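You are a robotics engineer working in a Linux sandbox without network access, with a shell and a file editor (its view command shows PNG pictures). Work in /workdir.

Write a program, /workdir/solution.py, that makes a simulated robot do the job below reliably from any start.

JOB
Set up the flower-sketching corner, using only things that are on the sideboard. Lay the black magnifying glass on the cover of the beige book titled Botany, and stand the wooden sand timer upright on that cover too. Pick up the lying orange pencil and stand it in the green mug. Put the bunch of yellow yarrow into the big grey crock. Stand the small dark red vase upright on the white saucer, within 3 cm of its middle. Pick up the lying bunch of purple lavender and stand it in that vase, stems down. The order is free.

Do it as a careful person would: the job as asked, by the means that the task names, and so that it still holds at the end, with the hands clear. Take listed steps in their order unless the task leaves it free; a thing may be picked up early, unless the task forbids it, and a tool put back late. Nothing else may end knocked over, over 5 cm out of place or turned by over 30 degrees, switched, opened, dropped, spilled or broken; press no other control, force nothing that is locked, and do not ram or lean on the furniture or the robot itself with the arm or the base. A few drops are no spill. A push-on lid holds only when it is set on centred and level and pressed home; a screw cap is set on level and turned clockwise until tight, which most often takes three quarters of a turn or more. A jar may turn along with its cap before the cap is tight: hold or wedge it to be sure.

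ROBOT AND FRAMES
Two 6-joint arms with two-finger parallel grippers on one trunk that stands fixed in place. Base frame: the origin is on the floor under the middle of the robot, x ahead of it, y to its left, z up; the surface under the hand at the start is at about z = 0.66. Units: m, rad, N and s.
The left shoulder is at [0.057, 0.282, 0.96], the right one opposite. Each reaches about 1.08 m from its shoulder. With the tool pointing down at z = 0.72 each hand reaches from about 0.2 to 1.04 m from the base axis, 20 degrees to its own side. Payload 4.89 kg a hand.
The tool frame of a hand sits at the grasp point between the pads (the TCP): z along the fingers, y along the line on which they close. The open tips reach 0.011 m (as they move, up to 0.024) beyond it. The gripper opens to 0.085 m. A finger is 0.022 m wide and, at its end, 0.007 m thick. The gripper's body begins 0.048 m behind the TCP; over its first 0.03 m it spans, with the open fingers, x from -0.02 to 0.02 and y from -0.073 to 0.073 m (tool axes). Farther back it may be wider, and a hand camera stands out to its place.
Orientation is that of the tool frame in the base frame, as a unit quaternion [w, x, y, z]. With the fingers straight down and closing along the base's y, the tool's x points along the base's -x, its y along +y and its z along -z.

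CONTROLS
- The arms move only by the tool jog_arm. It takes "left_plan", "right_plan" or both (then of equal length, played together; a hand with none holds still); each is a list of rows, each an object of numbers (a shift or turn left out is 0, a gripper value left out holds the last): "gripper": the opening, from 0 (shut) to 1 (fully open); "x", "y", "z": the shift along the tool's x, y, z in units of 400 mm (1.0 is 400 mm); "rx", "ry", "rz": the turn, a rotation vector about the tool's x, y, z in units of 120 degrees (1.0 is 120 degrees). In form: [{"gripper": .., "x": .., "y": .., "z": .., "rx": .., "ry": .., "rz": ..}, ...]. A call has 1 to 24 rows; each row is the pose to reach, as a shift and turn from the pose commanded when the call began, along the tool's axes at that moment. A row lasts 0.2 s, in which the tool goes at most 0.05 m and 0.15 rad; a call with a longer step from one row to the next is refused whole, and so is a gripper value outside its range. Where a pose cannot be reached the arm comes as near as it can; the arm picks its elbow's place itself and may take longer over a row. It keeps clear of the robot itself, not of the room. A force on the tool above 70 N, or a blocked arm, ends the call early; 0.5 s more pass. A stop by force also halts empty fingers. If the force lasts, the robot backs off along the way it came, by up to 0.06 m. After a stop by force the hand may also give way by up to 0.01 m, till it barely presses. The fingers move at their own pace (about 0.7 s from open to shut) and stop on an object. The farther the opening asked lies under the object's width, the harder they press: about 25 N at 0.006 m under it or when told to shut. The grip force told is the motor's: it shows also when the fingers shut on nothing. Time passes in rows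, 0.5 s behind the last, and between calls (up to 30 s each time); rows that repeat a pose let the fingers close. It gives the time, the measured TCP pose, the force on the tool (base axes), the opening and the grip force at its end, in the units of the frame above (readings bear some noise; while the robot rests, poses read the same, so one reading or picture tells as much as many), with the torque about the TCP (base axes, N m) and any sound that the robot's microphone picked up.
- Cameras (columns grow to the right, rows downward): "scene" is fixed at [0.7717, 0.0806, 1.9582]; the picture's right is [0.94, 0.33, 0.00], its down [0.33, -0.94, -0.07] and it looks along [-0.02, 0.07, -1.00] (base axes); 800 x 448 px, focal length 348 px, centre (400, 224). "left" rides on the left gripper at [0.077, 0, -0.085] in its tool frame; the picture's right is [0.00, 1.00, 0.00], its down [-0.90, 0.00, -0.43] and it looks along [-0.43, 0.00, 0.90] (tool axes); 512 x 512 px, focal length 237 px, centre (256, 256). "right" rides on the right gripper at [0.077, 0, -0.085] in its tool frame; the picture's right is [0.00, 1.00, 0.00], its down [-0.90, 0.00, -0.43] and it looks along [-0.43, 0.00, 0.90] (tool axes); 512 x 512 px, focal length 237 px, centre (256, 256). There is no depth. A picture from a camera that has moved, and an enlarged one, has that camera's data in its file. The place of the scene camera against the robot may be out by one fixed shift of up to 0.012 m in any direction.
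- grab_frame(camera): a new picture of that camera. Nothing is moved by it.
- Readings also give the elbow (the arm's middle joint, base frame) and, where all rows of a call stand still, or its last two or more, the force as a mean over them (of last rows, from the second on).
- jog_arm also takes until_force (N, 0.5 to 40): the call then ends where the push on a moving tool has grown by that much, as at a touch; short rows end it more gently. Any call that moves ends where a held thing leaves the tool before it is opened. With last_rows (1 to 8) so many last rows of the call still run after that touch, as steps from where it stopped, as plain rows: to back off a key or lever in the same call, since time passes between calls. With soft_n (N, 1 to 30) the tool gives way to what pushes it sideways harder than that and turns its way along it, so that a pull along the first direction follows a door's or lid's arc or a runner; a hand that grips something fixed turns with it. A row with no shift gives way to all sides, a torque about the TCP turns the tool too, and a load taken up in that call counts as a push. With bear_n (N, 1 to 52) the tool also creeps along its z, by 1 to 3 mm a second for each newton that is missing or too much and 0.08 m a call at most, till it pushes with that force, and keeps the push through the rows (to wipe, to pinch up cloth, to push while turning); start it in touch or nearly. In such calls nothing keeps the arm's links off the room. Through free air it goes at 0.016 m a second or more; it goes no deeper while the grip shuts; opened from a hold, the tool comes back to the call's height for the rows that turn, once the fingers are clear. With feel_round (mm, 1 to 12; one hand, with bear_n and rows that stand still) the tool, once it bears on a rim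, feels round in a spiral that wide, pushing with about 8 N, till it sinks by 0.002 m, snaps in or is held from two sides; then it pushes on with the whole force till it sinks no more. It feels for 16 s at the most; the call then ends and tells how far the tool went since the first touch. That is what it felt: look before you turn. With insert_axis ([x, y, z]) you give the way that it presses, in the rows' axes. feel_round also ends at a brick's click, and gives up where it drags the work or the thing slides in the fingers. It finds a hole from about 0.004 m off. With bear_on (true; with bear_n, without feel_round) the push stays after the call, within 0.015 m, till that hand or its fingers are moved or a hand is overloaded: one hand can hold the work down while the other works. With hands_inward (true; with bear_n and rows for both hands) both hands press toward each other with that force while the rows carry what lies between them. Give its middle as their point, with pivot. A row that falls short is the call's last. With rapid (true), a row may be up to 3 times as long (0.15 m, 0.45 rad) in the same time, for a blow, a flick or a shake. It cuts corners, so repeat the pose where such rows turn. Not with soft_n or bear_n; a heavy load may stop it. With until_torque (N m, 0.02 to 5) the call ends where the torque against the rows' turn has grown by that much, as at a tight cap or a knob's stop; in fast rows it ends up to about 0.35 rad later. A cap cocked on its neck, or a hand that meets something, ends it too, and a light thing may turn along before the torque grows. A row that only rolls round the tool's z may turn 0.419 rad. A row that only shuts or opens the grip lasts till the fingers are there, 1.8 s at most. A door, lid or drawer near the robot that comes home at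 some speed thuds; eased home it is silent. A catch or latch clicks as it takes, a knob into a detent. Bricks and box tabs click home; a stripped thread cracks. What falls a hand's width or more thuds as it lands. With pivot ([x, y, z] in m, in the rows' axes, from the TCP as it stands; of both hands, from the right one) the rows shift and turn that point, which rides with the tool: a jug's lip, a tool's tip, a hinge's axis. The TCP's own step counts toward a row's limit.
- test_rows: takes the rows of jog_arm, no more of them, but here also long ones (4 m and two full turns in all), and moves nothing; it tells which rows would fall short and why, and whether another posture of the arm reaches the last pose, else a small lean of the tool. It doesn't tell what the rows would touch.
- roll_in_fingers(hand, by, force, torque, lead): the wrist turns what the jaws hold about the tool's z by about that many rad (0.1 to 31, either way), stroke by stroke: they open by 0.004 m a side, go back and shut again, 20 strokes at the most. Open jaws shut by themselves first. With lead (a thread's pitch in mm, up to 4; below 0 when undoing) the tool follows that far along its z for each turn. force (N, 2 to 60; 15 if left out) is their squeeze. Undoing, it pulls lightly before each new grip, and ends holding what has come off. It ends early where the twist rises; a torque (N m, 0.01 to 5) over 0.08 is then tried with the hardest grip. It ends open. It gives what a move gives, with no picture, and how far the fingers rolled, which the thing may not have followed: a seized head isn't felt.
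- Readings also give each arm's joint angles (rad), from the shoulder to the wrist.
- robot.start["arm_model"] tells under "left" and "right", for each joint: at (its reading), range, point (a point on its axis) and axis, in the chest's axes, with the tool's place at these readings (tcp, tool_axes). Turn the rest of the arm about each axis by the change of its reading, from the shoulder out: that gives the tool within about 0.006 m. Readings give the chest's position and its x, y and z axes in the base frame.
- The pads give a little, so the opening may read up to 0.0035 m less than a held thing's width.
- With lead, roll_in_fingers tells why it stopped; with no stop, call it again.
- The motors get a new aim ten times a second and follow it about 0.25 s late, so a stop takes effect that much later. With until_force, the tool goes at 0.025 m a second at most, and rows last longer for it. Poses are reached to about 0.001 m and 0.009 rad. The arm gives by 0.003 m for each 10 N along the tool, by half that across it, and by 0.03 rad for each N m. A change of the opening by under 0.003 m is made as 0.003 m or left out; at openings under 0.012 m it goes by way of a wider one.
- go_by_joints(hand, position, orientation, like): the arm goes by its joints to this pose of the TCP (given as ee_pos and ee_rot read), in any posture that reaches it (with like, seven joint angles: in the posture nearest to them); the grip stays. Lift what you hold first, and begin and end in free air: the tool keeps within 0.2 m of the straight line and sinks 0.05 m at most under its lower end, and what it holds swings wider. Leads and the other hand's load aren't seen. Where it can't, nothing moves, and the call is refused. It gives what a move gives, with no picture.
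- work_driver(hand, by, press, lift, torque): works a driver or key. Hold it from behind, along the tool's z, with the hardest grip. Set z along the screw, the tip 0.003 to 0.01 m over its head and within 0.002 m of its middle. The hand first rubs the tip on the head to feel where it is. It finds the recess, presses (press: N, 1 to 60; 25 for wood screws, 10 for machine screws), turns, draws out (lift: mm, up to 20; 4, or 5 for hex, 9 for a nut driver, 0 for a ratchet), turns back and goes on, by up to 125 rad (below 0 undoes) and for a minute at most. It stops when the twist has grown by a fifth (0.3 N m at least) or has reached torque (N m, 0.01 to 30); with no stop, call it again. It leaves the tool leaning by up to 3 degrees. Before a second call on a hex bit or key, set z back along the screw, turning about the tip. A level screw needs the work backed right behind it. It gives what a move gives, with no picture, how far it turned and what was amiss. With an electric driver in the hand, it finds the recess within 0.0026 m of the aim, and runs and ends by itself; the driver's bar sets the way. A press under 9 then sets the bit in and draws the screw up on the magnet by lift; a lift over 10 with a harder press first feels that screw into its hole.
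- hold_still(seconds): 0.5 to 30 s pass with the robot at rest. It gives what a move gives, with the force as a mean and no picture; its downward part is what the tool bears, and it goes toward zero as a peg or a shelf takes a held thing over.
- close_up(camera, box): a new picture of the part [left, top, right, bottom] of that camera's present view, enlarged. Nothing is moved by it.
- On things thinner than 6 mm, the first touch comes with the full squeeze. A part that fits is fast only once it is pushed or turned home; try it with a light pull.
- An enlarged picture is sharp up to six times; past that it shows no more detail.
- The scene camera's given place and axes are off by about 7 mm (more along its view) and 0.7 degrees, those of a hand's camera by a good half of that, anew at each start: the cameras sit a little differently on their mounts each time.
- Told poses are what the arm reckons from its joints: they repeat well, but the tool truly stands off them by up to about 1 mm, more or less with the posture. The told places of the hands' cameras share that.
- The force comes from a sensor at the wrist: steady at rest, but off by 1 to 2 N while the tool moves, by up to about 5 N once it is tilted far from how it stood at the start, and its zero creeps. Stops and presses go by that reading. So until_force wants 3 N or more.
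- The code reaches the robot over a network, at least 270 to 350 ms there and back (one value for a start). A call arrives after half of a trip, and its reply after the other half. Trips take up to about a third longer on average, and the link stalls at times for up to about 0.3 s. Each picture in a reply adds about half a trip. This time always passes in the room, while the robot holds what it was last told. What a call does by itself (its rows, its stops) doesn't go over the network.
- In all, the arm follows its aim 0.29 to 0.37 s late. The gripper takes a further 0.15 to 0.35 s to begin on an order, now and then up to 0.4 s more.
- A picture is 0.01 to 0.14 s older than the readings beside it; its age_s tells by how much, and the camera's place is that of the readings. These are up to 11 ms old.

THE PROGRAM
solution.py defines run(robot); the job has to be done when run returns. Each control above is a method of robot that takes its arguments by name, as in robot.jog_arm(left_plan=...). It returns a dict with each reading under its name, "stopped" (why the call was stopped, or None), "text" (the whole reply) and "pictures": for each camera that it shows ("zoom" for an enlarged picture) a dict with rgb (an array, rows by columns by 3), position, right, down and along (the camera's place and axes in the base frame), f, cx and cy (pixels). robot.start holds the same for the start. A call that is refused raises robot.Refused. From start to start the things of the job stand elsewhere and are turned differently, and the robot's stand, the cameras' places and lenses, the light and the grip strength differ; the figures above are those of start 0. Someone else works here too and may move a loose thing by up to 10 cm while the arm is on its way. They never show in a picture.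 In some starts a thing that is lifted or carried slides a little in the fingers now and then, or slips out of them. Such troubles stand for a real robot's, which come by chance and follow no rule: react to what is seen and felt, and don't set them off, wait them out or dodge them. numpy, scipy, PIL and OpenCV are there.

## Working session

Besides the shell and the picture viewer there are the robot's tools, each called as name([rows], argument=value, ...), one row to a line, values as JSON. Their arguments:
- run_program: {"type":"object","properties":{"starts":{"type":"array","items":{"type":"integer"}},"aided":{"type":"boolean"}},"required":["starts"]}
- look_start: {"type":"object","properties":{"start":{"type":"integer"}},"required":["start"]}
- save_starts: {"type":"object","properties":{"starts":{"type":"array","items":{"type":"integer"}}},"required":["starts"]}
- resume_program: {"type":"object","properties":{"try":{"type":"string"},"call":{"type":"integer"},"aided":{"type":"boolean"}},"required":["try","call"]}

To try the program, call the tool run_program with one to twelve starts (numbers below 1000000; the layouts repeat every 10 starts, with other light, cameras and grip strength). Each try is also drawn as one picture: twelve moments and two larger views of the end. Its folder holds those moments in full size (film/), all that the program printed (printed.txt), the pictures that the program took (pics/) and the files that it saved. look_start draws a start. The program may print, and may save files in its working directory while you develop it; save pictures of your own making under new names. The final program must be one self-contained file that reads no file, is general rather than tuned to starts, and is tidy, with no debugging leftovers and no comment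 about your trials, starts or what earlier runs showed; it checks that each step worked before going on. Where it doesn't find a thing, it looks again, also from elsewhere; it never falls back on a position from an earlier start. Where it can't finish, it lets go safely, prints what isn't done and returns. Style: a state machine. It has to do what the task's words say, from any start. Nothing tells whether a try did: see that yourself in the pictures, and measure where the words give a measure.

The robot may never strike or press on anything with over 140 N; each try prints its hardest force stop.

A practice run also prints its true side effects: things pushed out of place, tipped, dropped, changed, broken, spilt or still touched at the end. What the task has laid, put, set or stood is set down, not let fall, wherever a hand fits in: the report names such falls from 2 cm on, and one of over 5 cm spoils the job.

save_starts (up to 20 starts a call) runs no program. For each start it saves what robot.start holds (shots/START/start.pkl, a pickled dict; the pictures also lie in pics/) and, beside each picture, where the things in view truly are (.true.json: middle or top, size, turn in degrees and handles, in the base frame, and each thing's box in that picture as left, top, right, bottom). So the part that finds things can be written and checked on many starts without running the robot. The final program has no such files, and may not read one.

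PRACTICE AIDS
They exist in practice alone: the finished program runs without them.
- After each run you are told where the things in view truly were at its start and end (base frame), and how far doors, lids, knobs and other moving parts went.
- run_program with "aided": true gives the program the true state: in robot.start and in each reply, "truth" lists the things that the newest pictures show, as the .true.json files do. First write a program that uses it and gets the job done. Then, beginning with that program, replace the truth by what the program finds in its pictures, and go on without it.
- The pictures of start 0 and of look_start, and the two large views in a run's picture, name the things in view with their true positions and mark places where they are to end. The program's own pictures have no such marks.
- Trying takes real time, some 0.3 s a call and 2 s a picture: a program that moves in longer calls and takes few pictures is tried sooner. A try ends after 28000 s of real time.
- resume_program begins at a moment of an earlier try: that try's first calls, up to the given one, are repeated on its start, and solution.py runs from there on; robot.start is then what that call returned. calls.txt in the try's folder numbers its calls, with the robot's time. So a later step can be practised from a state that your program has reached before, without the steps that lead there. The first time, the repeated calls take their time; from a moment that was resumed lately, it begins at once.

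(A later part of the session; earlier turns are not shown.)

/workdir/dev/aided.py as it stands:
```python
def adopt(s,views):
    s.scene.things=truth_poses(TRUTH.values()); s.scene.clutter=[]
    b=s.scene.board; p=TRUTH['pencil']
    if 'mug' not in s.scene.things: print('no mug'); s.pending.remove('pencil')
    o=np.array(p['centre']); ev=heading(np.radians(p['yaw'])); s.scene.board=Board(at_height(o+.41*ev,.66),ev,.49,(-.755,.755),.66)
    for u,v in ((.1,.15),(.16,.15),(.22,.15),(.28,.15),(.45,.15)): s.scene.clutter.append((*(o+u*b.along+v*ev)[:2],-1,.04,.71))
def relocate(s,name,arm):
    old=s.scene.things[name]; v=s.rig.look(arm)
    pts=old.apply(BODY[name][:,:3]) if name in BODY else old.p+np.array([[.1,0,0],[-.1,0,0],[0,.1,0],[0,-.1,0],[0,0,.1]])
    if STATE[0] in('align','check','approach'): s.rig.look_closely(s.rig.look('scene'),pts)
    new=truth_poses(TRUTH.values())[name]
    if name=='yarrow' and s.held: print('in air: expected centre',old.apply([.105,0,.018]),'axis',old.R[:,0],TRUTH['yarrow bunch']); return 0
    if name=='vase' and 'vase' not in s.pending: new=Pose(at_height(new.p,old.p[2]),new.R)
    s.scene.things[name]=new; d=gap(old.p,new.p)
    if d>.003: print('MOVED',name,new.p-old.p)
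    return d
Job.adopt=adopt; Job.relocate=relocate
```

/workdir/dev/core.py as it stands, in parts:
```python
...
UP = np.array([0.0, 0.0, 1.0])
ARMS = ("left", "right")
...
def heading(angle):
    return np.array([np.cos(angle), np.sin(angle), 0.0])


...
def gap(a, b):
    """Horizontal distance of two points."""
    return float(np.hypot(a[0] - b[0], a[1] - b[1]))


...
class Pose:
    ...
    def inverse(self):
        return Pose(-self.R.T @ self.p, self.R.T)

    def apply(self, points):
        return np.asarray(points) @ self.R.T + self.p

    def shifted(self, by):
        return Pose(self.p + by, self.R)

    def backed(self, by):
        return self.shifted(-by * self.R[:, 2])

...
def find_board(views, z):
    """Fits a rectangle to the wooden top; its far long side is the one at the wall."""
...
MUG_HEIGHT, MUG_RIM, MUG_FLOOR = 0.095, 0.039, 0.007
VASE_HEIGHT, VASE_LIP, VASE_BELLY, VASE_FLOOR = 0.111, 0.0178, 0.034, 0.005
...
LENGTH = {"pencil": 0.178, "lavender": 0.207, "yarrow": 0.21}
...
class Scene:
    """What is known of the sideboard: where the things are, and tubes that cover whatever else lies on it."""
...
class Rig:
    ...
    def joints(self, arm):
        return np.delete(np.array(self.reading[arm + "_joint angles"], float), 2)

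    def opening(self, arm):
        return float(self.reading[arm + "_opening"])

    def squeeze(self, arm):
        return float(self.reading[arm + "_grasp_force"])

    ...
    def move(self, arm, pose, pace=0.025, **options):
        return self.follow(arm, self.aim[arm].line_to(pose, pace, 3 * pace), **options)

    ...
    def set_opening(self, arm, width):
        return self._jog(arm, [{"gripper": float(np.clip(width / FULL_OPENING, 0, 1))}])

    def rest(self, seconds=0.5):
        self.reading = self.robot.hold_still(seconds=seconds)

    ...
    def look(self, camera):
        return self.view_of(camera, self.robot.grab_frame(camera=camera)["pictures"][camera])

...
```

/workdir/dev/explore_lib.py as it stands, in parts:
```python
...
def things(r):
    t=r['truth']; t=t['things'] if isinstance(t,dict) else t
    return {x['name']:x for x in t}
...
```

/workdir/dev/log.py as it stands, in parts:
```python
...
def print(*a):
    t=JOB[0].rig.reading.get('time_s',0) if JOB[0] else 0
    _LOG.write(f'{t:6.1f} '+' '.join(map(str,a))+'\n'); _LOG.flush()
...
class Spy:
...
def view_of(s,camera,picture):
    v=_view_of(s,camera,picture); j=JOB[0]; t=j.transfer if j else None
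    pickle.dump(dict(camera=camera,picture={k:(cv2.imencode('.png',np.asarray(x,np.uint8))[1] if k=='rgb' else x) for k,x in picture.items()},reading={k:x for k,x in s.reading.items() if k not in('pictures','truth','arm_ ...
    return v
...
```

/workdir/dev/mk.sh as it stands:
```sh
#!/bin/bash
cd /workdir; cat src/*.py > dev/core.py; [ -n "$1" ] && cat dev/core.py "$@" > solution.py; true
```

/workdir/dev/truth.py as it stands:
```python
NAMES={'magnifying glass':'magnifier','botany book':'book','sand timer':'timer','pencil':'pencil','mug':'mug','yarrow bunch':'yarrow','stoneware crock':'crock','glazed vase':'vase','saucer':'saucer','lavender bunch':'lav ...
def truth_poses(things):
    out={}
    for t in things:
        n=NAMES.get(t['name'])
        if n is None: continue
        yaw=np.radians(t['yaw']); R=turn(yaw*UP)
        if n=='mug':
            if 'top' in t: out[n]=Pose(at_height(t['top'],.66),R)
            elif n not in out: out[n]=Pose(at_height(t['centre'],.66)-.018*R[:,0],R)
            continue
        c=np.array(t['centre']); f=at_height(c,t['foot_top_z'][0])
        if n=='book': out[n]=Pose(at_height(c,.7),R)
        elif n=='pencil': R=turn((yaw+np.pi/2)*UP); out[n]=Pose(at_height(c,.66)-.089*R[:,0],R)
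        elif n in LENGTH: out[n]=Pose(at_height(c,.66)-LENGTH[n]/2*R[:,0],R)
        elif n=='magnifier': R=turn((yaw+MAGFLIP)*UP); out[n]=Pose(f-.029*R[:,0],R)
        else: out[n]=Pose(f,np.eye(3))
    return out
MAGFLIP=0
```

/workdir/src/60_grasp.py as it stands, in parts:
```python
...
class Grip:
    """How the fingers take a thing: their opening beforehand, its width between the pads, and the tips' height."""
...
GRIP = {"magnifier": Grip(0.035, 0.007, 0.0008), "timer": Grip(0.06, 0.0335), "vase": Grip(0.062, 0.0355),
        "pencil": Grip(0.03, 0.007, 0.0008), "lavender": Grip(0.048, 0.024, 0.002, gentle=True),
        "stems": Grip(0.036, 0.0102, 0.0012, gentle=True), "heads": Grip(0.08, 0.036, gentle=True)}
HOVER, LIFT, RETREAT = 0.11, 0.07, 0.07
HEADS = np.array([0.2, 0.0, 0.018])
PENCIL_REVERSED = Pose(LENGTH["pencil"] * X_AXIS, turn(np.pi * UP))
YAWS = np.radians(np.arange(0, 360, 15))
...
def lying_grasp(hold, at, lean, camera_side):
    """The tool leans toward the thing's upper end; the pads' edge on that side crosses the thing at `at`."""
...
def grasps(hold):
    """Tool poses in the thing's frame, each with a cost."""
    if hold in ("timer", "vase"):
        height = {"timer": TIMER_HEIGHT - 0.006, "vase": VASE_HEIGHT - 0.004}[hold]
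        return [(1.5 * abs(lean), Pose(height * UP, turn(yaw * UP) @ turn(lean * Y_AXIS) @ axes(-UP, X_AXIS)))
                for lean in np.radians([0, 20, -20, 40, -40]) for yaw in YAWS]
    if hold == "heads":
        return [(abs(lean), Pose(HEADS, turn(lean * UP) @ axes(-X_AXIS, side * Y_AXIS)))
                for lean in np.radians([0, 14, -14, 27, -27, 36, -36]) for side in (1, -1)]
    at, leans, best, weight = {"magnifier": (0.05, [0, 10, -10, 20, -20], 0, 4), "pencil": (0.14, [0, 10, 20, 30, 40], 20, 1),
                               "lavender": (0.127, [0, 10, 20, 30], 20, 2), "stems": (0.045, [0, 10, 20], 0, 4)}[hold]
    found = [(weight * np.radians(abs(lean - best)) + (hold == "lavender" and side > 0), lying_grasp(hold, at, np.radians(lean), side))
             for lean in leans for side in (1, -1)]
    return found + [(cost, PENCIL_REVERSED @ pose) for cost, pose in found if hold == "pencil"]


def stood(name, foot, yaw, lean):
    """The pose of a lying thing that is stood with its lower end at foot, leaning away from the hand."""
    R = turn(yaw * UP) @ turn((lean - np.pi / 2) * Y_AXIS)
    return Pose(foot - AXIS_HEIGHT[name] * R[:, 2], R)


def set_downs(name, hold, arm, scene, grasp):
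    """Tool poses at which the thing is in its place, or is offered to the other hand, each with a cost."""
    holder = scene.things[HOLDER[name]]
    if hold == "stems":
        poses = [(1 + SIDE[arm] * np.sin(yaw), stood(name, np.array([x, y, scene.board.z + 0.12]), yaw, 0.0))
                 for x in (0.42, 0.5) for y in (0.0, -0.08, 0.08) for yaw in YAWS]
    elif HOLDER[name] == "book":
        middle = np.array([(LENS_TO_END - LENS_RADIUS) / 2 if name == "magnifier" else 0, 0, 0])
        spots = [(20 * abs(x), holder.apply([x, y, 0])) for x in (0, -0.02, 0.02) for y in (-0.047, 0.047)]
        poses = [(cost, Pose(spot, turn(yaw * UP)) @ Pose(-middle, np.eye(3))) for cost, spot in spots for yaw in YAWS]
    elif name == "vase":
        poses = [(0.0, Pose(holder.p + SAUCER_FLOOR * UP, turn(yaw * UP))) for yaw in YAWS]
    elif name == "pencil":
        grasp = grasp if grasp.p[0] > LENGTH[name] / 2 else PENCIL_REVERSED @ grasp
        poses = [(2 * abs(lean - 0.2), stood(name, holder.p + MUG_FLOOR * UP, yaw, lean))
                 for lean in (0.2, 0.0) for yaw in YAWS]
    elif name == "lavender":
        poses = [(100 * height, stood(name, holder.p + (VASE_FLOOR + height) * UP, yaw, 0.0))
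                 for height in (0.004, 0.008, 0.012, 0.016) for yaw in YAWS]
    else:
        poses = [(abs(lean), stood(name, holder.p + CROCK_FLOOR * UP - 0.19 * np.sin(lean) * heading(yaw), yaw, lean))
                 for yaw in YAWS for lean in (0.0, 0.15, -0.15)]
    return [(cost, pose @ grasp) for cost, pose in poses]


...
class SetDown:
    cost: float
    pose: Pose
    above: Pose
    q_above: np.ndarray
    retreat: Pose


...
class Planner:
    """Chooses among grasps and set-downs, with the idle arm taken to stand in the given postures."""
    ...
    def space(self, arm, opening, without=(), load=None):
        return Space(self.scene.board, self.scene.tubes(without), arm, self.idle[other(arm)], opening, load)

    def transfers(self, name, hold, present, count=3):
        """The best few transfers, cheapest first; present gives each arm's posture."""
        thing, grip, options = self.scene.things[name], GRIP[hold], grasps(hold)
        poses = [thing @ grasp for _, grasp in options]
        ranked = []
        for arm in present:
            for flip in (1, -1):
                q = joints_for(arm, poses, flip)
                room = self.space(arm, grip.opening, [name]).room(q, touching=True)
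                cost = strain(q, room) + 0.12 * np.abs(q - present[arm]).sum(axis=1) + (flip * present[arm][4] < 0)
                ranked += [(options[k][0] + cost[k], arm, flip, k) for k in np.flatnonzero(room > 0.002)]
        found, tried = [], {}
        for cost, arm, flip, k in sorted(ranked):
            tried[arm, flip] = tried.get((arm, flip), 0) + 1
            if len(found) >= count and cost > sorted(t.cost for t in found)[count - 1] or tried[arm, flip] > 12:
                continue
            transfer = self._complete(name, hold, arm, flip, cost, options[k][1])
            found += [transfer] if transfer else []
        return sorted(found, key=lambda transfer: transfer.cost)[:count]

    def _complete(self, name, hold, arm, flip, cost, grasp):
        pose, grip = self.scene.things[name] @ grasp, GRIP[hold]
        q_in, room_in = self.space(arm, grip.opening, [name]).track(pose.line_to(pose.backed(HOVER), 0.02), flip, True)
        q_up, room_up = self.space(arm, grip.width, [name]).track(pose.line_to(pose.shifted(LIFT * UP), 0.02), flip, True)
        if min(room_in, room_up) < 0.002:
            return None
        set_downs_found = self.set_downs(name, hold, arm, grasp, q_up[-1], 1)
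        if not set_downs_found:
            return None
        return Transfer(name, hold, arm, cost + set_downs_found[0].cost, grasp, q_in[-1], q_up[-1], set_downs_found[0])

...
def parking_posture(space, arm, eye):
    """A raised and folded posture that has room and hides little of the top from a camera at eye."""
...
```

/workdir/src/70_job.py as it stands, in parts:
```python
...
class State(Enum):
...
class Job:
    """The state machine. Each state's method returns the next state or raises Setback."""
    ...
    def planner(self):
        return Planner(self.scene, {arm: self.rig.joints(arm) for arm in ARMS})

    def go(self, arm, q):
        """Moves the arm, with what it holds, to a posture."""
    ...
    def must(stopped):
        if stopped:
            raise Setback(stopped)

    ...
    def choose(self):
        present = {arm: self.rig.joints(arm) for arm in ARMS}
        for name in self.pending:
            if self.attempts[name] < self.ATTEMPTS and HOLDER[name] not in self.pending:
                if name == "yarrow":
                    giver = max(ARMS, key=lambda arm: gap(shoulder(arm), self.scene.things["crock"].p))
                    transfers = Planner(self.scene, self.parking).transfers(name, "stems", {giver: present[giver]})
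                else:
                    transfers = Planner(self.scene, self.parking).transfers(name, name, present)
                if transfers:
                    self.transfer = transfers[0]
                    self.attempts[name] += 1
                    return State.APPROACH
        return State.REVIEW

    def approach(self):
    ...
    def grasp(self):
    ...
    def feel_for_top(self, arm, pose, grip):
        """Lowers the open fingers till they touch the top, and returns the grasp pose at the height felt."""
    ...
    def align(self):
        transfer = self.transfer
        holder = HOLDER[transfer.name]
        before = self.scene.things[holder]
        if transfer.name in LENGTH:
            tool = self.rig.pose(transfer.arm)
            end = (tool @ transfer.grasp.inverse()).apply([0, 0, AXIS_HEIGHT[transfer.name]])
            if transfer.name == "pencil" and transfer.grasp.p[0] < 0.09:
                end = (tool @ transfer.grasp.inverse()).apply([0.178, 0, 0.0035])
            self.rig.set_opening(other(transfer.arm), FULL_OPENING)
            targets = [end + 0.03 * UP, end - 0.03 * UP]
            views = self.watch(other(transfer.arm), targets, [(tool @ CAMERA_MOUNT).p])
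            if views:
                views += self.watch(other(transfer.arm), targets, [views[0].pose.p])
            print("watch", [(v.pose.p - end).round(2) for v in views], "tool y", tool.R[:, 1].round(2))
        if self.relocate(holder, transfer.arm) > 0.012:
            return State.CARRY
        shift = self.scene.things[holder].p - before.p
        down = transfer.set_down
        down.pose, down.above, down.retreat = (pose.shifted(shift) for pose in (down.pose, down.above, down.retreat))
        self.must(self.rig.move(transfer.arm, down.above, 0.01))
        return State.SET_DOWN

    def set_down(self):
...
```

```bash
cd /workdir && python - <<'E'
s=open('src/60_grasp.py').read()
a=s.index('    at, leans, best, weight ='); b=s.index('def stood(')
s=s[:a]+'''    at, leans, weight = LYING_GRASP[hold]
    return [(weight * abs(lean) + (hold == "lavender" and side > 0), lying_grasp(hold, at, lean, side))
            for lean in np.radians(leans) for side in (1, -1)]


'''+s[b:]
s=s.replace('HOVER, LIFT, RETREAT =','''LYING_GRASP = {"magnifier": (0.05, [0, 10, -10, 20, -20], 4), "pencil": (0.125, [0, 10, 20], 4),
               "lavender": (0.107, [0, 10, 20], 1), "stems": (0.045, [0, 10, 20], 4)}
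HOVER, LIFT, RETREAT =''')
s=s.replace('''        grasp = grasp if grasp.p[0] > LENGTH[name] / 2 else PENCIL_REVERSED @ grasp
''','')
s=s.replace('''    cost: float
    grasp: Pose
    q_hover''','''    cost: float
    thing: Pose
    grasp: Pose
    q_hover''')
s=s.replace('''        thing, grip, options = self.scene.things[name], GRIP[hold], grasps(hold)
        poses = [thing @ grasp for _, grasp in options]
''','''        thing, grip = self.scene.things[name], GRIP[hold]
        frames = [thing, thing @ PENCIL_REVERSED] if name == "pencil" else [thing]
        options = [(cost, frame, grasp) for frame in frames for cost, grasp in grasps(hold)]
        poses = [frame @ grasp for _, frame, grasp in options]
''')
s=s.replace('cost, options[k][1])\n            found','cost, *options[k][1:])\n            found')
s=s.replace('''flip, cost, grasp):
        pose, grip = self.scene.things[name] @ grasp, GRIP[hold]''','''flip, cost, thing, grasp):
        pose, grip = thing @ grasp, GRIP[hold]''')
s=s.replace('set_downs_found[0].cost, grasp,','set_downs_found[0].cost, thing, grasp,')
s=s.replace('"pencil": Grip(0.03, 0.007, 0.0008), "lavender": Grip(0.048, 0.024, 0.002, gentle=True)','"pencil": Grip(0.026, 0.008, -0.0004), "lavender": Grip(0.044, 0.0227, 0.0005, gentle=True)')
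s=s.replace('''poses = [(100 * height, stood(name, holder.p + (VASE_FLOOR + height) * UP, yaw, 0.0))
                 for height in (0.004, 0.008, 0.012, 0.016) for yaw in YAWS]''','''poses = [(100 * (height - 0.024), stood(name, holder.p + (VASE_FLOOR + height) * UP, yaw, 0.0))
                 for height in (0.024, 0.028, 0.032, 0.036) for yaw in YAWS]''')
s=s.replace('''poses = [(2 * abs(lean - 0.2), stood(name, holder.p + MUG_FLOOR * UP, yaw, lean))
                 for lean in (0.2, 0.0) for yaw in YAWS]''','''poses = [(abs(lean - 0.3), stood(name, holder.p + MUG_FLOOR * UP - 0.04 * lean * heading(yaw), yaw, lean))
                 for lean in (0.3, 0.15, 0.0) for yaw in YAWS]''')
open('src/60_grasp.py','w').write(s)
s=open('src/70_job.py').read()
s=s.replace('''                    self.transfer = transfers[0]
                    self.attempts''','''                    self.transfer = transfers[0]
                    self.scene.things[name] = self.transfer.thing
                    self.attempts''')
s=s.replace('''            if transfer.name == "pencil" and transfer.grasp.p[0] < 0.09:
                end = (tool @ transfer.grasp.inverse()).apply([0.178, 0, 0.0035])
''','')
open('src/70_job.py','w').write(s)
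s=open('dev/aided.py').read()
s=s.replace("    if name=='yarrow' and s.held","    if name=='pencil' and new.R[:,0]@old.R[:,0]<0: new=new@PENCIL_REVERSED\n    if name=='yarrow' and s.held")
open('dev/aided.py','w').write(s)
E
cat > dev/exp.py <<'E'
def st(rig,arm): return f'{rig.opening(arm)*1000:.1f}/{rig.squeeze(arm):.0f}'
def tr(n): t=TRUTH[n]; return t['tilt']
def relocate(s,name,arm):
    old=s.scene.things[name]; s.rig.look(arm); new=truth_poses(TRUTH.values())[name]
    if name=='pencil' and new.R[:,0]@old.R[:,0]<0: new=new@PENCIL_REVERSED
    s.scene.things[name]=new; return gap(old.p,new.p)
Job.relocate=relocate
def cycle(s,name,hold,at,lean,mode,repeat=0):
    rig=s.rig; LYING_GRASP[hold]=(at,[lean],1); key={'pencil':'pencil','lavender':'lavender bunch','yarrow':'yarrow bunch'}[name]
    for k in range(3):
        if TRUTH[key]['centre'][2]<.6 or TRUTH[key]['centre'][2]>.69: print('RESULT gone'); return
        s.scene.things[name]=truth_poses(TRUTH.values())[name]
        ts=Planner(s.scene,s.parking).transfers(name,hold,{a:rig.joints(a) for a in ARMS},1)
        if not ts: print('RESULT no plan',name,at,lean); return
        t=s.transfer=ts[0]; s.scene.things[name]=t.thing; arm=t.arm
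        if s.approach() is State.GRASP:
            pose=s.scene.things[name]@t.grasp; rig.move(arm,pose.backed(.04))
            if s.relocate(name,arm)<.004: break
            rig.move(arm,pose.backed(.11))
    pose=s.feel_for_top(arm,pose,GRIP[hold]); log=[]
    for a in repeat or []:
        rig.set_opening(arm,a); log.append(f'{a*1000:.1f}:'+st(rig,arm)); rig.set_opening(arm,GRIP[hold].opening)
    for a in mode: rig.set_opening(arm,a); log.append(st(rig,arm))
    s.held[arm]=t; res='held'
    try:
        s.must(rig.move(arm,pose.shifted(.015*UP),.005)); s.must(rig.move(arm,pose.shifted(.07*UP),.014)); q=rig.joints(arm); log.append(st(rig,arm))
        s.go(arm,t.set_down.q_above); log.append(st(rig,arm)); rig.rest(20); rig.look(arm); log.append(st(rig,arm))
        exp=rig.pose(arm)@t.grasp.inverse(); log.append(f"off {(np.array(TRUTH[key]['centre'])-exp.apply([LENGTH[name]/2,0,.0035 if name=='pencil' else .011]))@exp.R*1000} tilt {tr(key)} exp {np.degrees(np.arcsin(exp.R[2,0])):.0f}")
        s.go(arm,q); s.must(rig.move(arm,pose.shifted(.002*UP),.01))
    except Setback as e: res='LOST '+str(e)[:45]; pose=rig.pose(arm)
    s.held.clear(); print('RESULT',name,arm,at,lean,res,*log)
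    rig.set_opening(arm,GRIP[hold].opening); rig.move(arm,pose.backed(.08)); rig.look(arm); rig.look('scene')
def run(robot):
    s=JOB[0]=Job(Spy(robot)); rig=s.rig
    views=[rig.view_of(c,robot.start['pictures'][c]) for c in ('scene',*ARMS)]
    s.scene=Scene(find_board(views,.66)); s.adopt(views)
    s.parking={a:parking_posture(s.planner().space(a,.085),a,views[0].pose.p) for a in ARMS}
    P,L='pencil','lavender'
    for args in [(P,P,.125,0,[0],[.0066,.0061,.0058,.005,.004]*3),(P,P,.125,0,[0,.0046]),(P,P,.125,20,[0,.0046]),(P,P,.125,20,[0]),(P,P,.125,10,[0,.0046]),
                 (L,L,.107,0,[.0198],[.0198]*5),(L,L,.107,20,[.0198],[.0198]*5),(L,L,.102,20,[.0198]),(L,L,.112,10,[.0198]),('yarrow','stems',.045,10,[.0072],[.0072]*10)]:
        try: cycle(s,*args)
        except Setback as e: print('RESULT fail',args[:4],e); s.held.clear(); rig.set_opening(s.transfer.arm,.04); rig.move(s.transfer.arm,rig.aim[s.transfer.arm].shifted(.08*UP))
E
bash dev/mk.sh dev/truth.py dev/log.py dev/aided.py dev/exp.py
```

```text
(no output)
```

run_program(starts=[22,23,24,28], aided=true)

```text
start 22: the program ran to its end; ended at 789 s after 311 calls; force stops 0; side effects: cut yarrow broken; cut lavender broken; picture: runs/015_start22/film.png
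truly, at the start (base frame, m): magnifying glass middle [0.609, -0.114, 0.664], turned 29.0 degrees; botany book middle [0.809, -0.272, 0.696], turned -36.0 degrees; sand timer middle [0.742, 0.152, 0.7], turned -59.0 degrees; pencil middle [0.312, 0.127, 0.664], turned 45.0 degrees; mug top [0.604, 0.356, 0.667], turned 152.0 degrees; yarrow bunch middle [0.471, 0.176, 0.678], turned -49.0 degrees; stoneware crock middle [0.989, -0.078, 0.779], turned 47.0 degrees; glazed vase middle [0.7, 0.021, 0.715], turned 92.0 degrees; saucer middle [0.545, -0.01, 0.669], turned -45.0 degrees; lavender bunch middle [0.582, 0.224, 0.671], turned -45.0 degrees; red vase top [0.7, 0.021, 0.665], turned 92.0 degrees
truly, at the end (base frame, m): magnifying glass middle [0.609, -0.114, 0.664], turned 29.0 degrees; botany book middle [0.809, -0.272, 0.696], turned -36.0 degrees; sand timer middle [0.742, 0.152, 0.7], turned -59.0 degrees; pencil middle [0.313, 0.129, 0.664], turned 45.0 degrees; mug top [0.604, 0.356, 0.667], turned 152.0 degrees; yarrow bunch middle [0.47, 0.176, 0.678], turned -49.0 degrees; stoneware crock middle [0.989, -0.078, 0.779], turned 47.0 degrees; glazed vase middle [0.7, 0.021, 0.715], turned 92.0 degrees; saucer middle [0.545, -0.01, 0.669], turned -45.0 degrees; lavender bunch middle [0.566, 0.24, 0.671], turned -44.0 degrees; red vase top [0.7, 0.021, 0.665], turned 92.0 degrees; mug middle [0.588, 0.365, 0.707], turned 152.0 degrees; mint bunch middle [0.3, 0.376, 0.67], turned 127.0 degrees; middle sideboard door middle [0.267, 0.074, 0.399], turned to 0.0 degrees (shut 0.0, open 100.0)
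truly, parts that move: middle sideboard door turns from 0 (shut) to 100 (open) degrees: 0 at the start, 0 to 0 on the way, 0 at the end

start 23: the program ran to its end; ended at 593 s after 243 calls; force stops 0; side effects: cut lavender was dropped, not set down; picture: runs/015_start23/film.png
truly, at the start (base frame, m): magnifying glass middle [0.676, -0.169, 0.664], turned -132.0 degrees; botany book middle [0.809, -0.343, 0.696], turned -36.0 degrees; sand timer middle [0.652, -0.033, 0.7], turned -114.0 degrees; pencil middle [0.312, 0.056, 0.664], turned 45.0 degrees; mug top [0.452, 0.363, 0.667], turned 151.0 degrees; yarrow bunch middle [0.471, 0.105, 0.678], turned -49.0 degrees; stoneware crock middle [0.938, -0.148, 0.779], turned -45.0 degrees; glazed vase middle [0.779, 0.105, 0.715], turned 58.0 degrees; saucer middle [0.503, -0.156, 0.669], turned -63.0 degrees; lavender bunch middle [0.624, 0.198, 0.671], turned 127.0 degrees; red vase top [0.779, 0.105, 0.665], turned 58.0 degrees
truly, at the end (base frame, m): magnifying glass middle [0.676, -0.169, 0.664], turned -132.0 degrees; botany book middle [0.809, -0.343, 0.696], turned -36.0 degrees; sand timer middle [0.652, -0.033, 0.7], turned -114.0 degrees; pencil middle [0.325, -0.013, 0.664], turned 43.0 degrees; mug top [0.452, 0.363, 0.667], turned 151.0 degrees; yarrow bunch middle [0.469, 0.103, 0.678], turned -50.0 degrees; stoneware crock middle [0.938, -0.148, 0.779], turned -45.0 degrees; glazed vase middle [0.779, 0.105, 0.715], turned 58.0 degrees; saucer middle [0.503, -0.156, 0.669], turned -63.0 degrees; lavender bunch middle [0.867, 0.032, 0.664], turned -18.0 degrees; mug middle [0.436, 0.371, 0.707], turned 151.0 degrees; mint bunch middle [0.3, 0.305, 0.67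], turned 127.0 degrees; middle sideboard door middle [0.267, 0.004, 0.399], turned to 0.0 degrees (shut 0.0, open 100.0)
truly, parts that move: middle sideboard door turns from 0 (shut) to 100 (open) degrees: 0 at the start, 0 to 0 on the way, 0 at the end

start 24: the program ran to its end; ended at 538 s after 213 calls; force stops 0; side effects: cut lavender broken; cut yarrow was dragged, not carried; picture: runs/015_start24/film.png
truly, at the start (base frame, m): magnifying glass middle [0.525, -0.178, 0.664], turned 170.0 degrees; botany book middle [0.738, -0.272, 0.696], turned -36.0 degrees; sand timer middle [0.791, 0.07, 0.7], turned 2.0 degrees; pencil middle [0.241, 0.127, 0.664], turned 45.0 degrees; mug top [0.476, 0.414, 0.667], turned -138.0 degrees; yarrow bunch middle [0.4, 0.176, 0.678], turned -49.0 degrees; stoneware crock middle [0.867, -0.077, 0.779], turned -45.0 degrees; glazed vase middle [0.636, 0.108, 0.715], turned 106.0 degrees; saucer middle [0.541, 0.005, 0.669], turned -64.0 degrees; lavender bunch middle [0.518, 0.228, 0.671], turned -52.0 degrees
truly, at the end (base frame, m): magnifying glass middle [0.525, -0.178, 0.664], turned 170.0 degrees; botany book middle [0.738, -0.272, 0.696], turned -36.0 degrees; sand timer middle [0.791, 0.07, 0.7], turned 2.0 degrees; pencil middle [0.24, 0.124, 0.664], turned 45.0 degrees; mug top [0.476, 0.414, 0.667], turned -138.0 degrees; yarrow bunch middle [0.368, 0.259, 0.678], turned -49.0 degrees; stoneware crock middle [0.867, -0.077, 0.779], turned -45.0 degrees; glazed vase middle [0.636, 0.108, 0.715], turned 106.0 degrees; saucer middle [0.541, 0.005, 0.669], turned -64.0 degrees; lavender bunch middle [0.65, 0.176, 0.67], turned -58.0 degrees; mug middle [0.463, 0.402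, 0.707], turned -138.0 degrees; mint bunch middle [0.229, 0.376, 0.67], turned 127.0 degrees
truly, parts that move: middle sideboard door turns from 0 (shut) to 100 (open) degrees: 0 at the start, 0 to 0 on the way, 0 at the end

start 28: the program ran to its end; ended at 440 s after 187 calls; force stops 0; side effects: cut yarrow broken; picture: runs/015_start28/film.png
truly, at the start (base frame, m): magnifying glass middle [0.691, -0.126, 0.664], turned 154.0 degrees; botany book middle [0.809, -0.272, 0.696], turned -36.0 degrees; sand timer middle [0.879, 0.053, 0.7], turned 141.0 degrees; pencil middle [0.312, 0.127, 0.664], turned 45.0 degrees; mug top [0.443, 0.47, 0.667], turned 152.0 degrees; yarrow bunch middle [0.471, 0.176, 0.678], turned -49.0 degrees; stoneware crock middle [0.938, -0.077, 0.779], turned -45.0 degrees; glazed vase middle [0.788, 0.003, 0.715], turned 177.0 degrees; saucer middle [0.561, -0.022, 0.669], turned 129.0 degrees; lavender bunch middle [0.702, 0.225, 0.671], turned -25.0 degrees
truly, at the end (base frame, m): magnifying glass middle [0.691, -0.126, 0.664], turned 154.0 degrees; botany book middle [0.809, -0.272, 0.696], turned -36.0 degrees; sand timer middle [0.879, 0.053, 0.7], turned 141.0 degrees; pencil middle [0.315, 0.129, 0.664], turned 45.0 degrees; mug top [0.443, 0.47, 0.667], turned 152.0 degrees; yarrow bunch middle [0.575, 0.222, 0.678], turned -7.0 degrees; stoneware crock middle [0.938, -0.077, 0.779], turned -45.0 degrees; glazed vase middle [0.788, 0.003, 0.715], turned 177.0 degrees; saucer middle [0.561, -0.022, 0.669], turned 129.0 degrees; lavender bunch middle [0.706, 0.232, 0.671], turned -32.0 degrees; mug middle [0.427, 0.479, 0.707], turned 152.0 degrees; mint bunch middle [0.3, 0.376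, 0.67], turned 127.0 degrees
truly, parts that move: middle sideboard door turns from 0 (shut) to 100 (open) degrees: 0 at the start, 0 to 0 on the way, 0 at the end
```

```bash
cd /workdir && for k in 22 23 24 28; do grep RESULT runs/015_start$k/log.txt | cut -c15-; tail -1 runs/015_start$k/printed.txt; echo; done
```

```text
pencil left 0.125 0 held 6.6:8.4/6 6.1:8.4/22 5.8:8.4/21 5.0:8.4/23 4.0:8.4/22 6.6:8.4/4 6.1:8.4/23 5.8:8.4/21 5.0:8.4/24 4.0:8.4/22 6.6:8.4/5 6.1:8.4/22 5.8:8.4/21 5.0:8.4/23 4.0:8.4/23 8.4/30 8.4/29 8.4/30 8.4/30 off [ 0.3739  0.3967 -2.3189] tilt 163 exp 73
pencil left 0.125 0 held 8.4/30 8.4/12 8.4/13 8.4/12 8.4/13 off [-0.949   0.3449 -2.295 ] tilt 163 exp 73
pencil left 0.125 20 held 8.4/30 8.4/14 8.4/13 8.4/13 8.4/13 off [-0.7732  0.0478 -1.6883] tilt 171 exp 81
pencil left 0.125 20 held 8.4/30 8.4/30 8.4/30 8.4/30 off [-0.7414 -0.0828 -1.5852] tilt 171 exp 81
pencil left 0.125 10 held 7.6/30 7.6/10 7.6/10 7.6/10 7.6/11 off [-0.466  -0.0496 -0.6662] tilt 171 exp 81
lavender right 0.107 0 held 19.8:22.3/14 19.8:22.1/6 19.8:21.6/6 19.8:21.6/6 19.8:19.6/0 21.1/2 21.1/3 21.1/2 20.8/3 off [ 2.4902  1.1528 -2.0616] tilt 90 exp 90
lavender left 0.107 20 held 19.8:20.4/2 19.8:19.9/3 19.8:20.8/2 19.8:20.4/2 19.8:28.3/0 20.4/1 19.9/0 19.9/0 19.9/0 off [-234.8832  175.2054  183.9438] tilt 2 exp 90
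lavender left 0.102 20 held 22.3/6 22.3/6 22.3/7 22.3/7 off [-0.7271 -0.198  -1.7155] tilt 88 exp 90
lavender left 0.112 10 held 20.4/2 20.4/2 20.4/1 20.4/1 off [ 0.7371  0.9445 -1.9791] tilt 86 exp 90
yarrow left 0.045 10 held 7.2:10.3/14 7.2:10.0/13 7.2:10.0/13 7.2:10.0/14 7.2:10.0/14 7.2:10.0/14 7.2:10.0/15 7.2:10.0/14 7.2:10.0/15 7.2:9.6/16 9.6/17 9.2/16 9.2/16 9.2/16 off [-0.0696 -0.9435  5.5531] tilt 91 exp 90

pencil left 0.125 0 held 6.6:8.4/18 6.1:8.4/19 5.8:8.4/19 5.0:8.4/8 4.0:8.4/21 6.6:8.4/4 6.1:8.4/5 5.8:8.4/6 5.0:8.4/20 4.0:8.4/20 6.6:8.4/4 6.1:8.4/5 5.8:8.4/5 5.0:8.4/19 4.0:8.4/20 8.4/26 8.4/26 8.4/25 8.4/26 off [ 1.2504 -0.6593 -0.7169] tilt 17 exp 73
pencil left 0.125 0 LOST stopped in row 4 (left hand): the held thing  8.4/26 8.4/11 8.4/11 8.4/12 8.4/12 off [-0.1433 -0.4815 -0.523 ] tilt 17 exp 73
pencil left 0.125 20 held 8.4/26 8.4/11 8.4/11 8.4/11 8.4/11 off [ 0.2031  0.085  -1.0347] tilt 172 exp 82
pencil left 0.125 20 held 8.4/26 8.4/26 7.5/26 7.2/26 off [-0.026  -0.3    -3.8109] tilt 179 exp 81
pencil left 0.125 10 LOST stopped in row 4 (left hand): the held thing  7.5/26 7.5/9 7.5/9
no plan lavender 0.107 0
lavender right 0.107 20 held 19.8:23.1/9 19.8:24.0/11 19.8:24.0/10 19.8:24.3/11 19.8:24.0/10 24.0/11 24.0/11 23.7/10 23.7/10 off [-0.9067  1.1865 -0.5097] tilt 89 exp 90
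lavender right 0.102 20 LOST stopped in row 4 (right hand): the held thing 26.7/16 26.7/16
no plan lavender 0.112 10
yarrow left 0.045 10 held 7.2:10.5/8 7.2:10.5/13 7.2:10.5/11 7.2:10.5/11 7.2:10.5/8 7.2:10.5/7 7.2:10.5/13 7.2:10.5/12 7.2:10.5/11 7.2:10.5/8 10.5/7 9.9/6 9.9/6 9.9/6 off [ 1.0104 -1.214  -2.611 ] tilt 83 exp 90

pencil right 0.125 0 held 6.6:8.4/6 6.1:8.4/8 5.8:8.4/9 5.0:8.4/9 4.0:8.4/15 6.6:8.4/4 6.1:8.4/7 5.8:8.4/8 5.0:8.4/8 4.0:8.4/16 6.6:8.4/4 6.1:8.4/7 5.8:8.4/9 5.0:8.4/8 4.0:8.4/15 8.4/37 8.4/37 8.4/37 8.4/37 off [-1.0257  0.3458 -0.7919] tilt 17 exp 73
pencil right 0.125 0 held 8.4/36 8.4/12 8.4/13 8.4/13 8.4/13 off [ 0.4667  0.2471 -0.6757] tilt 17 exp 73
pencil right 0.125 20 held 8.4/37 8.4/13 8.4/13 8.4/12 8.4/13 off [ 0.1925  0.4456 -1.0224] tilt 171 exp 82
pencil right 0.125 20 held 8.4/38 8.4/37 8.4/37 8.4/37 off [-0.0103  0.4793 -1.4833] tilt 172 exp 81
pencil right 0.125 10 held 7.2/36 7.2/9 7.2/9 7.2/10 7.2/10 off [ 1.4964  0.5254 -0.6375] tilt 171 exp 81
no plan lavender 0.107 0
lavender right 0.107 20 held 19.8:23.6/10 19.8:24.0/11 19.8:24.0/11 19.8:24.0/11 19.8:24.0/11 24.0/11 24.0/10 24.0/11 24.0/10 off [0.4928 1.3069 0.0911] tilt 90 exp 90
lavender right 0.102 20 LOST stopped in row 13 (right hand): the held thin 24.8/16 24.8/16 24.8/16 24.8/16 off [-0.7564 -1.0179 -1.2597] tilt 88 exp 90
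no plan lavender 0.112 10
no plan yarrow 0.045 10

pencil right 0.125 0 held 6.6:8.3/4 6.1:8.3/7 5.8:8.3/8 5.0:8.3/26 4.0:8.3/26 6.6:8.3/6 6.1:8.3/7 5.8:8.3/8 5.0:8.3/26 4.0:8.3/27 6.6:8.3/6 6.1:8.3/7 5.8:8.3/7 5.0:8.3/25 4.0:8.3/27 8.3/33 8.3/33 8.3/33 8.3/32 off [ 0.5257 -0.186  -0.8496] tilt 17 exp 73
pencil right 0.125 0 held 8.3/32 8.3/11 8.3/12 8.3/11 8.3/12 off [ 1.025  -0.2364 -1.0191] tilt 17 exp 73
pencil right 0.125 20 held 8.3/33 8.3/12 8.3/12 8.3/12 8.3/11 off [-0.1318 -0.6578 -0.9204] tilt 172 exp 82
pencil right 0.125 20 held 8.3/33 8.3/33 8.3/33 8.3/33 off [-0.0434  0.3006 -1.02  ] tilt 171 exp 81
pencil right 0.125 10 held 7.2/32 7.2/8 7.2/8 7.2/9 7.2/8 off [-0.2752  0.2063 -0.3831] tilt 171 exp 81
no plan lavender 0.107 0
no plan lavender 0.107 20
no plan lavender 0.102 20
no plan lavender 0.112 10
yarrow right 0.045 10 LOST stopped in row 11 (right hand): the held thin 7.2:9.9/16 7.2:9.9/6 7.2:9.9/8 7.2:9.6/16 7.2:9.9/7 7.2:9.9/5 7.2:9.6/8 7.2:9.9/6 7.2:9.6/16 7.2:9.6/7 9.6/6 9.6/4
```

```bash
cd /workdir && head -3 runs/015_start22/calls.txt | cut -c1-250; awk '{print}' runs/015_start22/calls.txt | sed -n '158,312p' | cut -c1-70 | paste - - - | column -t -s$'\t' | cut -c1-220; grep -n "RESULT\|ODD" runs/015_start22/log.txt | grep -v "changed by as" | cut -c1-110 | tail -12
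```

```text
1 3.8 s jog_arm
2 6.1 s jog_arm
3 9.3 s jog_arm
4: 116.9 RESULT pencil left 0.125 0 held 6.6:8.4/6 6.1:8.4/22 5.8:8.4/21 5.0:8.4/23 4.0:8.4/22 6.6:8.4/4 6.1:8
8: 181.4 RESULT pencil left 0.125 0 held 8.4/30 8.4/12 8.4/13 8.4/12 8.4/13 off [-0.949   0.3449 -2.295 ] tilt
12: 243.3 RESULT pencil left 0.125 20 held 8.4/30 8.4/14 8.4/13 8.4/13 8.4/13 off [-0.7732  0.0478 -1.6883] ti
16: 303.2 RESULT pencil left 0.125 20 held 8.4/30 8.4/30 8.4/30 8.4/30 off [-0.7414 -0.0828 -1.5852] tilt 171 
20: 367.7 RESULT pencil left 0.125 10 held 7.6/30 7.6/10 7.6/10 7.6/10 7.6/11 off [-0.466  -0.0496 -0.6662] ti
24: 468.9 RESULT lavender right 0.107 0 held 19.8:22.3/14 19.8:22.1/6 19.8:21.6/6 19.8:21.6/6 19.8:19.6/0 21.1
28: 514.3    ODD jog_arm ['stopped in row 1 (left hand): the held thing left the tool']
29: 565.6 RESULT lavender left 0.107 20 held 19.8:20.4/2 19.8:19.9/3 19.8:20.8/2 19.8:20.4/2 19.8:28.3/0 20.4/
33: 627.2 RESULT lavender left 0.102 20 held 22.3/6 22.3/6 22.3/7 22.3/7 off [-0.7271 -0.198  -1.7155] tilt 88
37: 687.8 RESULT lavender left 0.112 10 held 20.4/2 20.4/2 20.4/1 20.4/1 off [ 0.7371  0.9445 -1.9791] tilt 86
41: 784.1 RESULT yarrow left 0.045 10 held 7.2:10.3/14 7.2:10.0/13 7.2:10.0/13 7.2:10.0/14 7.2:10.0/14 7.2:10.bash: column: command not found
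```

```bash
cd /workdir && awk '$2>367{printf "%s:%s%s ",$1,$2,($4=="jog_arm"?"":"("substr($4,1,1)")")}' runs/015_start22/calls.txt; echo; cp solution.py /tmp/exp_solution.py; printf 'def run(robot):\n    robot.hold_still(seconds=0.5)\n' > solution.py
```

```text
146:367.7 147:369.4 148:371.3 149:371.7(g) 150:372.2(g) 151:377.6 152:379.3 153:385.1 154:387.7 155:388.1(g) 156:389.9 157:390.3(g) 158:393.0 159:395.3 160:396.5 161:398.9 162:401.1 163:402.9 164:404.5 165:406.5 166:408.0 167:409.6 168:411.1 169:414.0 170:415.5 171:417.1 172:418.9 173:420.6 174:426.5 175:431.0 176:432.9 177:453.7(h) 178:454.1(g) 179:456.1 180:462.0 181:466.5 182:468.9 183:470.4 184:472.2 185:472.5(g) 186:473.0(g) 187:479.2 188:481.8 189:483.7 190:486.9 191:490.9 192:492.4 193:492.8(g) 194:494.6 195:494.9(g) 196:497.7 197:499.6 198:500.9 199:502.5 200:504.1 201:505.9 202:507.5 203:509.3 204:511.1 205:512.6 206:514.3 207:517.0 208:518.9 209:520.7 210:522.5 211:524.3 212:526.1 213:531.3 214:533.0 215:554.0(h) 216:554.3(g) 217:556.3 218:561.5 219:563.3 220:565.6 221:567.4 222:569.2 223:569.5(g) 224:570.1(g) 225:571.8 226:572.9 227:574.3 228:574.8(g) 229:576.6 230:577.0(g) 231:579.7 232:581.8 233:582.9 234:585.4 235:587.2 236:588.9 237:594.3 238:596.1 239:617.0(h) 240:617.4(g) 241:619.5 242:624.9 243:627.2 244:628.8 245:630.5 246:630.9(g) 247:631.4(g) 248:633.1 249:634.3 250:635.8 251:636.2(g) 252:637.9 253:638.3(g) 254:641.1 255:643.1 256:644.2 257:646.0 258:647.7 259:649.5 260:655.0 261:656.7 262:677.6(h) 263:678.0(g) 264:680.0 265:685.5 266:687.8 267:689.6 268:691.4 269:691.8(g) 270:692.4(g) 271:696.6 272:698.2 273:700.1 274:700.5(g) 275:702.3 276:702.6(g) 277:705.4 278:707.3 279:708.6 280:710.1 281:711.9 282:713.9 283:715.7 284:717.4 285:719.2 286:721.2 287:723.0 288:724.6 289:726.3 290:728.3 291:729.9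 292:731.6 293:733.2 294:735.0 295:736.5 296:738.3 297:740.1 298:742.4 299:744.0 300:746.5 301:748.2 302:750.0 303:755.1 304:776.0(h) 305:776.3(g) 306:781.7 307:784.1 308:786.0 309:787.8 310:788.1(g) 311:788.7(g) 
```

resume_program(try="015_start22", call=170)

```text
start 22: the program ran to its end; ended at 417 s after 1 calls; force stops 0; side effects: cut lavender broken; picture: runs/016_start22/film.png
truly, at the start (base frame, m): magnifying glass middle [0.609, -0.114, 0.664], turned 29.0 degrees; botany book middle [0.809, -0.272, 0.696], turned -36.0 degrees; sand timer middle [0.742, 0.152, 0.7], turned -59.0 degrees; pencil middle [0.312, 0.127, 0.664], turned 45.0 degrees; mug top [0.604, 0.356, 0.667], turned 152.0 degrees; yarrow bunch middle [0.471, 0.176, 0.678], turned -49.0 degrees; stoneware crock middle [0.989, -0.078, 0.779], turned 47.0 degrees; glazed vase middle [0.7, 0.021, 0.715], turned 92.0 degrees; saucer middle [0.545, -0.01, 0.669], turned -45.0 degrees; lavender bunch middle [0.582, 0.224, 0.671], turned -45.0 degrees; red vase top [0.7, 0.021, 0.665], turned 92.0 degrees
truly, at the end (base frame, m): magnifying glass middle [0.609, -0.114, 0.664], turned 29.0 degrees; botany book middle [0.809, -0.272, 0.696], turned -36.0 degrees; sand timer middle [0.742, 0.152, 0.7], turned -59.0 degrees; pencil middle [0.313, 0.129, 0.664], turned 45.0 degrees; mug top [0.604, 0.356, 0.667], turned 152.0 degrees; yarrow bunch middle [0.471, 0.176, 0.678], turned -49.0 degrees; stoneware crock middle [0.989, -0.078, 0.779], turned 47.0 degrees; glazed vase middle [0.7, 0.021, 0.715], turned 92.0 degrees; saucer middle [0.545, -0.01, 0.669], turned -45.0 degrees; lavender bunch middle [0.585, 0.225, 0.671], turned -37.0 degrees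; red vase top [0.7, 0.021, 0.665], turned 92.0 degrees; mug middle [0.588, 0.365, 0.707], turned 152.0 degrees; mint bunch middle [0.3, 0.376, 0.67], turned 127.0 degrees
truly, parts that move: middle sideboard door turns from 0 (shut) to 100 (open) degrees: 0 at the start, 0 to 0 on the way, 0 at the end
```

resume_program(try="015_start22", call=286)

```text
start 22: the program ran to its end; ended at 723 s after 1 calls; force stops 0; side effects: cut lavender broken; cut yarrow is still touched; picture: runs/017_start22/film.png
truly, at the start (base frame, m): magnifying glass middle [0.609, -0.114, 0.664], turned 29.0 degrees; botany book middle [0.809, -0.272, 0.696], turned -36.0 degrees; sand timer middle [0.742, 0.152, 0.7], turned -59.0 degrees; pencil middle [0.312, 0.127, 0.664], turned 45.0 degrees; mug top [0.604, 0.356, 0.667], turned 152.0 degrees; yarrow bunch middle [0.471, 0.176, 0.678], turned -49.0 degrees; stoneware crock middle [0.989, -0.078, 0.779], turned 47.0 degrees; glazed vase middle [0.7, 0.021, 0.715], turned 92.0 degrees; saucer middle [0.545, -0.01, 0.669], turned -45.0 degrees; lavender bunch middle [0.582, 0.224, 0.671], turned -45.0 degrees; red vase top [0.7, 0.021, 0.665], turned 92.0 degrees
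truly, at the end (base frame, m): magnifying glass middle [0.609, -0.114, 0.664], turned 29.0 degrees; botany book middle [0.809, -0.272, 0.696], turned -36.0 degrees; sand timer middle [0.742, 0.152, 0.7], turned -59.0 degrees; pencil middle [0.313, 0.129, 0.664], turned 45.0 degrees; mug top [0.604, 0.356, 0.667], turned 152.0 degrees; yarrow bunch middle [0.471, 0.176, 0.678], turned -49.0 degrees; stoneware crock middle [0.989, -0.078, 0.779], turned 47.0 degrees; glazed vase middle [0.7, 0.021, 0.715], turned 92.0 degrees; saucer middle [0.545, -0.01, 0.669], turned -45.0 degrees; lavender bunch middle [0.566, 0.24, 0.671], turned -44.0 degrees; red vase top [0.7, 0.021, 0.665], turned 92.0 degrees; mint bunch middle [0.3, 0.376, 0.67], turned 127.0 degrees; mug middle [0.588, 0.365, 0.707], turned 152.0 degrees; middle sideboard door middle [0.267, 0.074, 0.399], turned to 0.0 degrees (shut 0.0, open 100.0)
truly, parts that move: middle sideboard door turns from 0 (shut) to 100 (open) degrees: 0 at the start, 0 to 0 on the way, 0 at the end
```

resume_program(try="015_start22", call=162)

```text
start 22: the program ran to its end; ended at 403 s after 1 calls; force stops 0; side effects: cut lavender broken; picture: runs/018_start22/film.png
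truly, at the start (base frame, m): magnifying glass middle [0.609, -0.114, 0.664], turned 29.0 degrees; botany book middle [0.809, -0.272, 0.696], turned -36.0 degrees; sand timer middle [0.742, 0.152, 0.7], turned -59.0 degrees; pencil middle [0.312, 0.127, 0.664], turned 45.0 degrees; mug top [0.604, 0.356, 0.667], turned 152.0 degrees; yarrow bunch middle [0.471, 0.176, 0.678], turned -49.0 degrees; stoneware crock middle [0.989, -0.078, 0.779], turned 47.0 degrees; glazed vase middle [0.7, 0.021, 0.715], turned 92.0 degrees; saucer middle [0.545, -0.01, 0.669], turned -45.0 degrees; lavender bunch middle [0.582, 0.224, 0.671], turned -45.0 degrees; red vase top [0.7, 0.021, 0.665], turned 92.0 degrees
truly, at the end (base frame, m): magnifying glass middle [0.609, -0.114, 0.664], turned 29.0 degrees; botany book middle [0.809, -0.272, 0.696], turned -36.0 degrees; sand timer middle [0.742, 0.152, 0.7], turned -59.0 degrees; pencil middle [0.313, 0.129, 0.664], turned 45.0 degrees; mug top [0.604, 0.356, 0.667], turned 152.0 degrees; yarrow bunch middle [0.471, 0.176, 0.678], turned -49.0 degrees; stoneware crock middle [0.989, -0.078, 0.779], turned 47.0 degrees; glazed vase middle [0.7, 0.021, 0.715], turned 92.0 degrees; saucer middle [0.545, -0.01, 0.669], turned -45.0 degrees; lavender bunch middle [0.59, 0.231, 0.671], turned -46.0 degrees; red vase top [0.7, 0.021, 0.665], turned 92.0 degrees; mug middle [0.588, 0.365, 0.707], turned 152.0 degrees; mint bunch middle [0.3, 0.376, 0.67], turned 127.0 degrees
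truly, parts that move: middle sideboard door turns from 0 (shut) to 100 (open) degrees: 0 at the start, 0 to 0 on the way, 0 at the end
```

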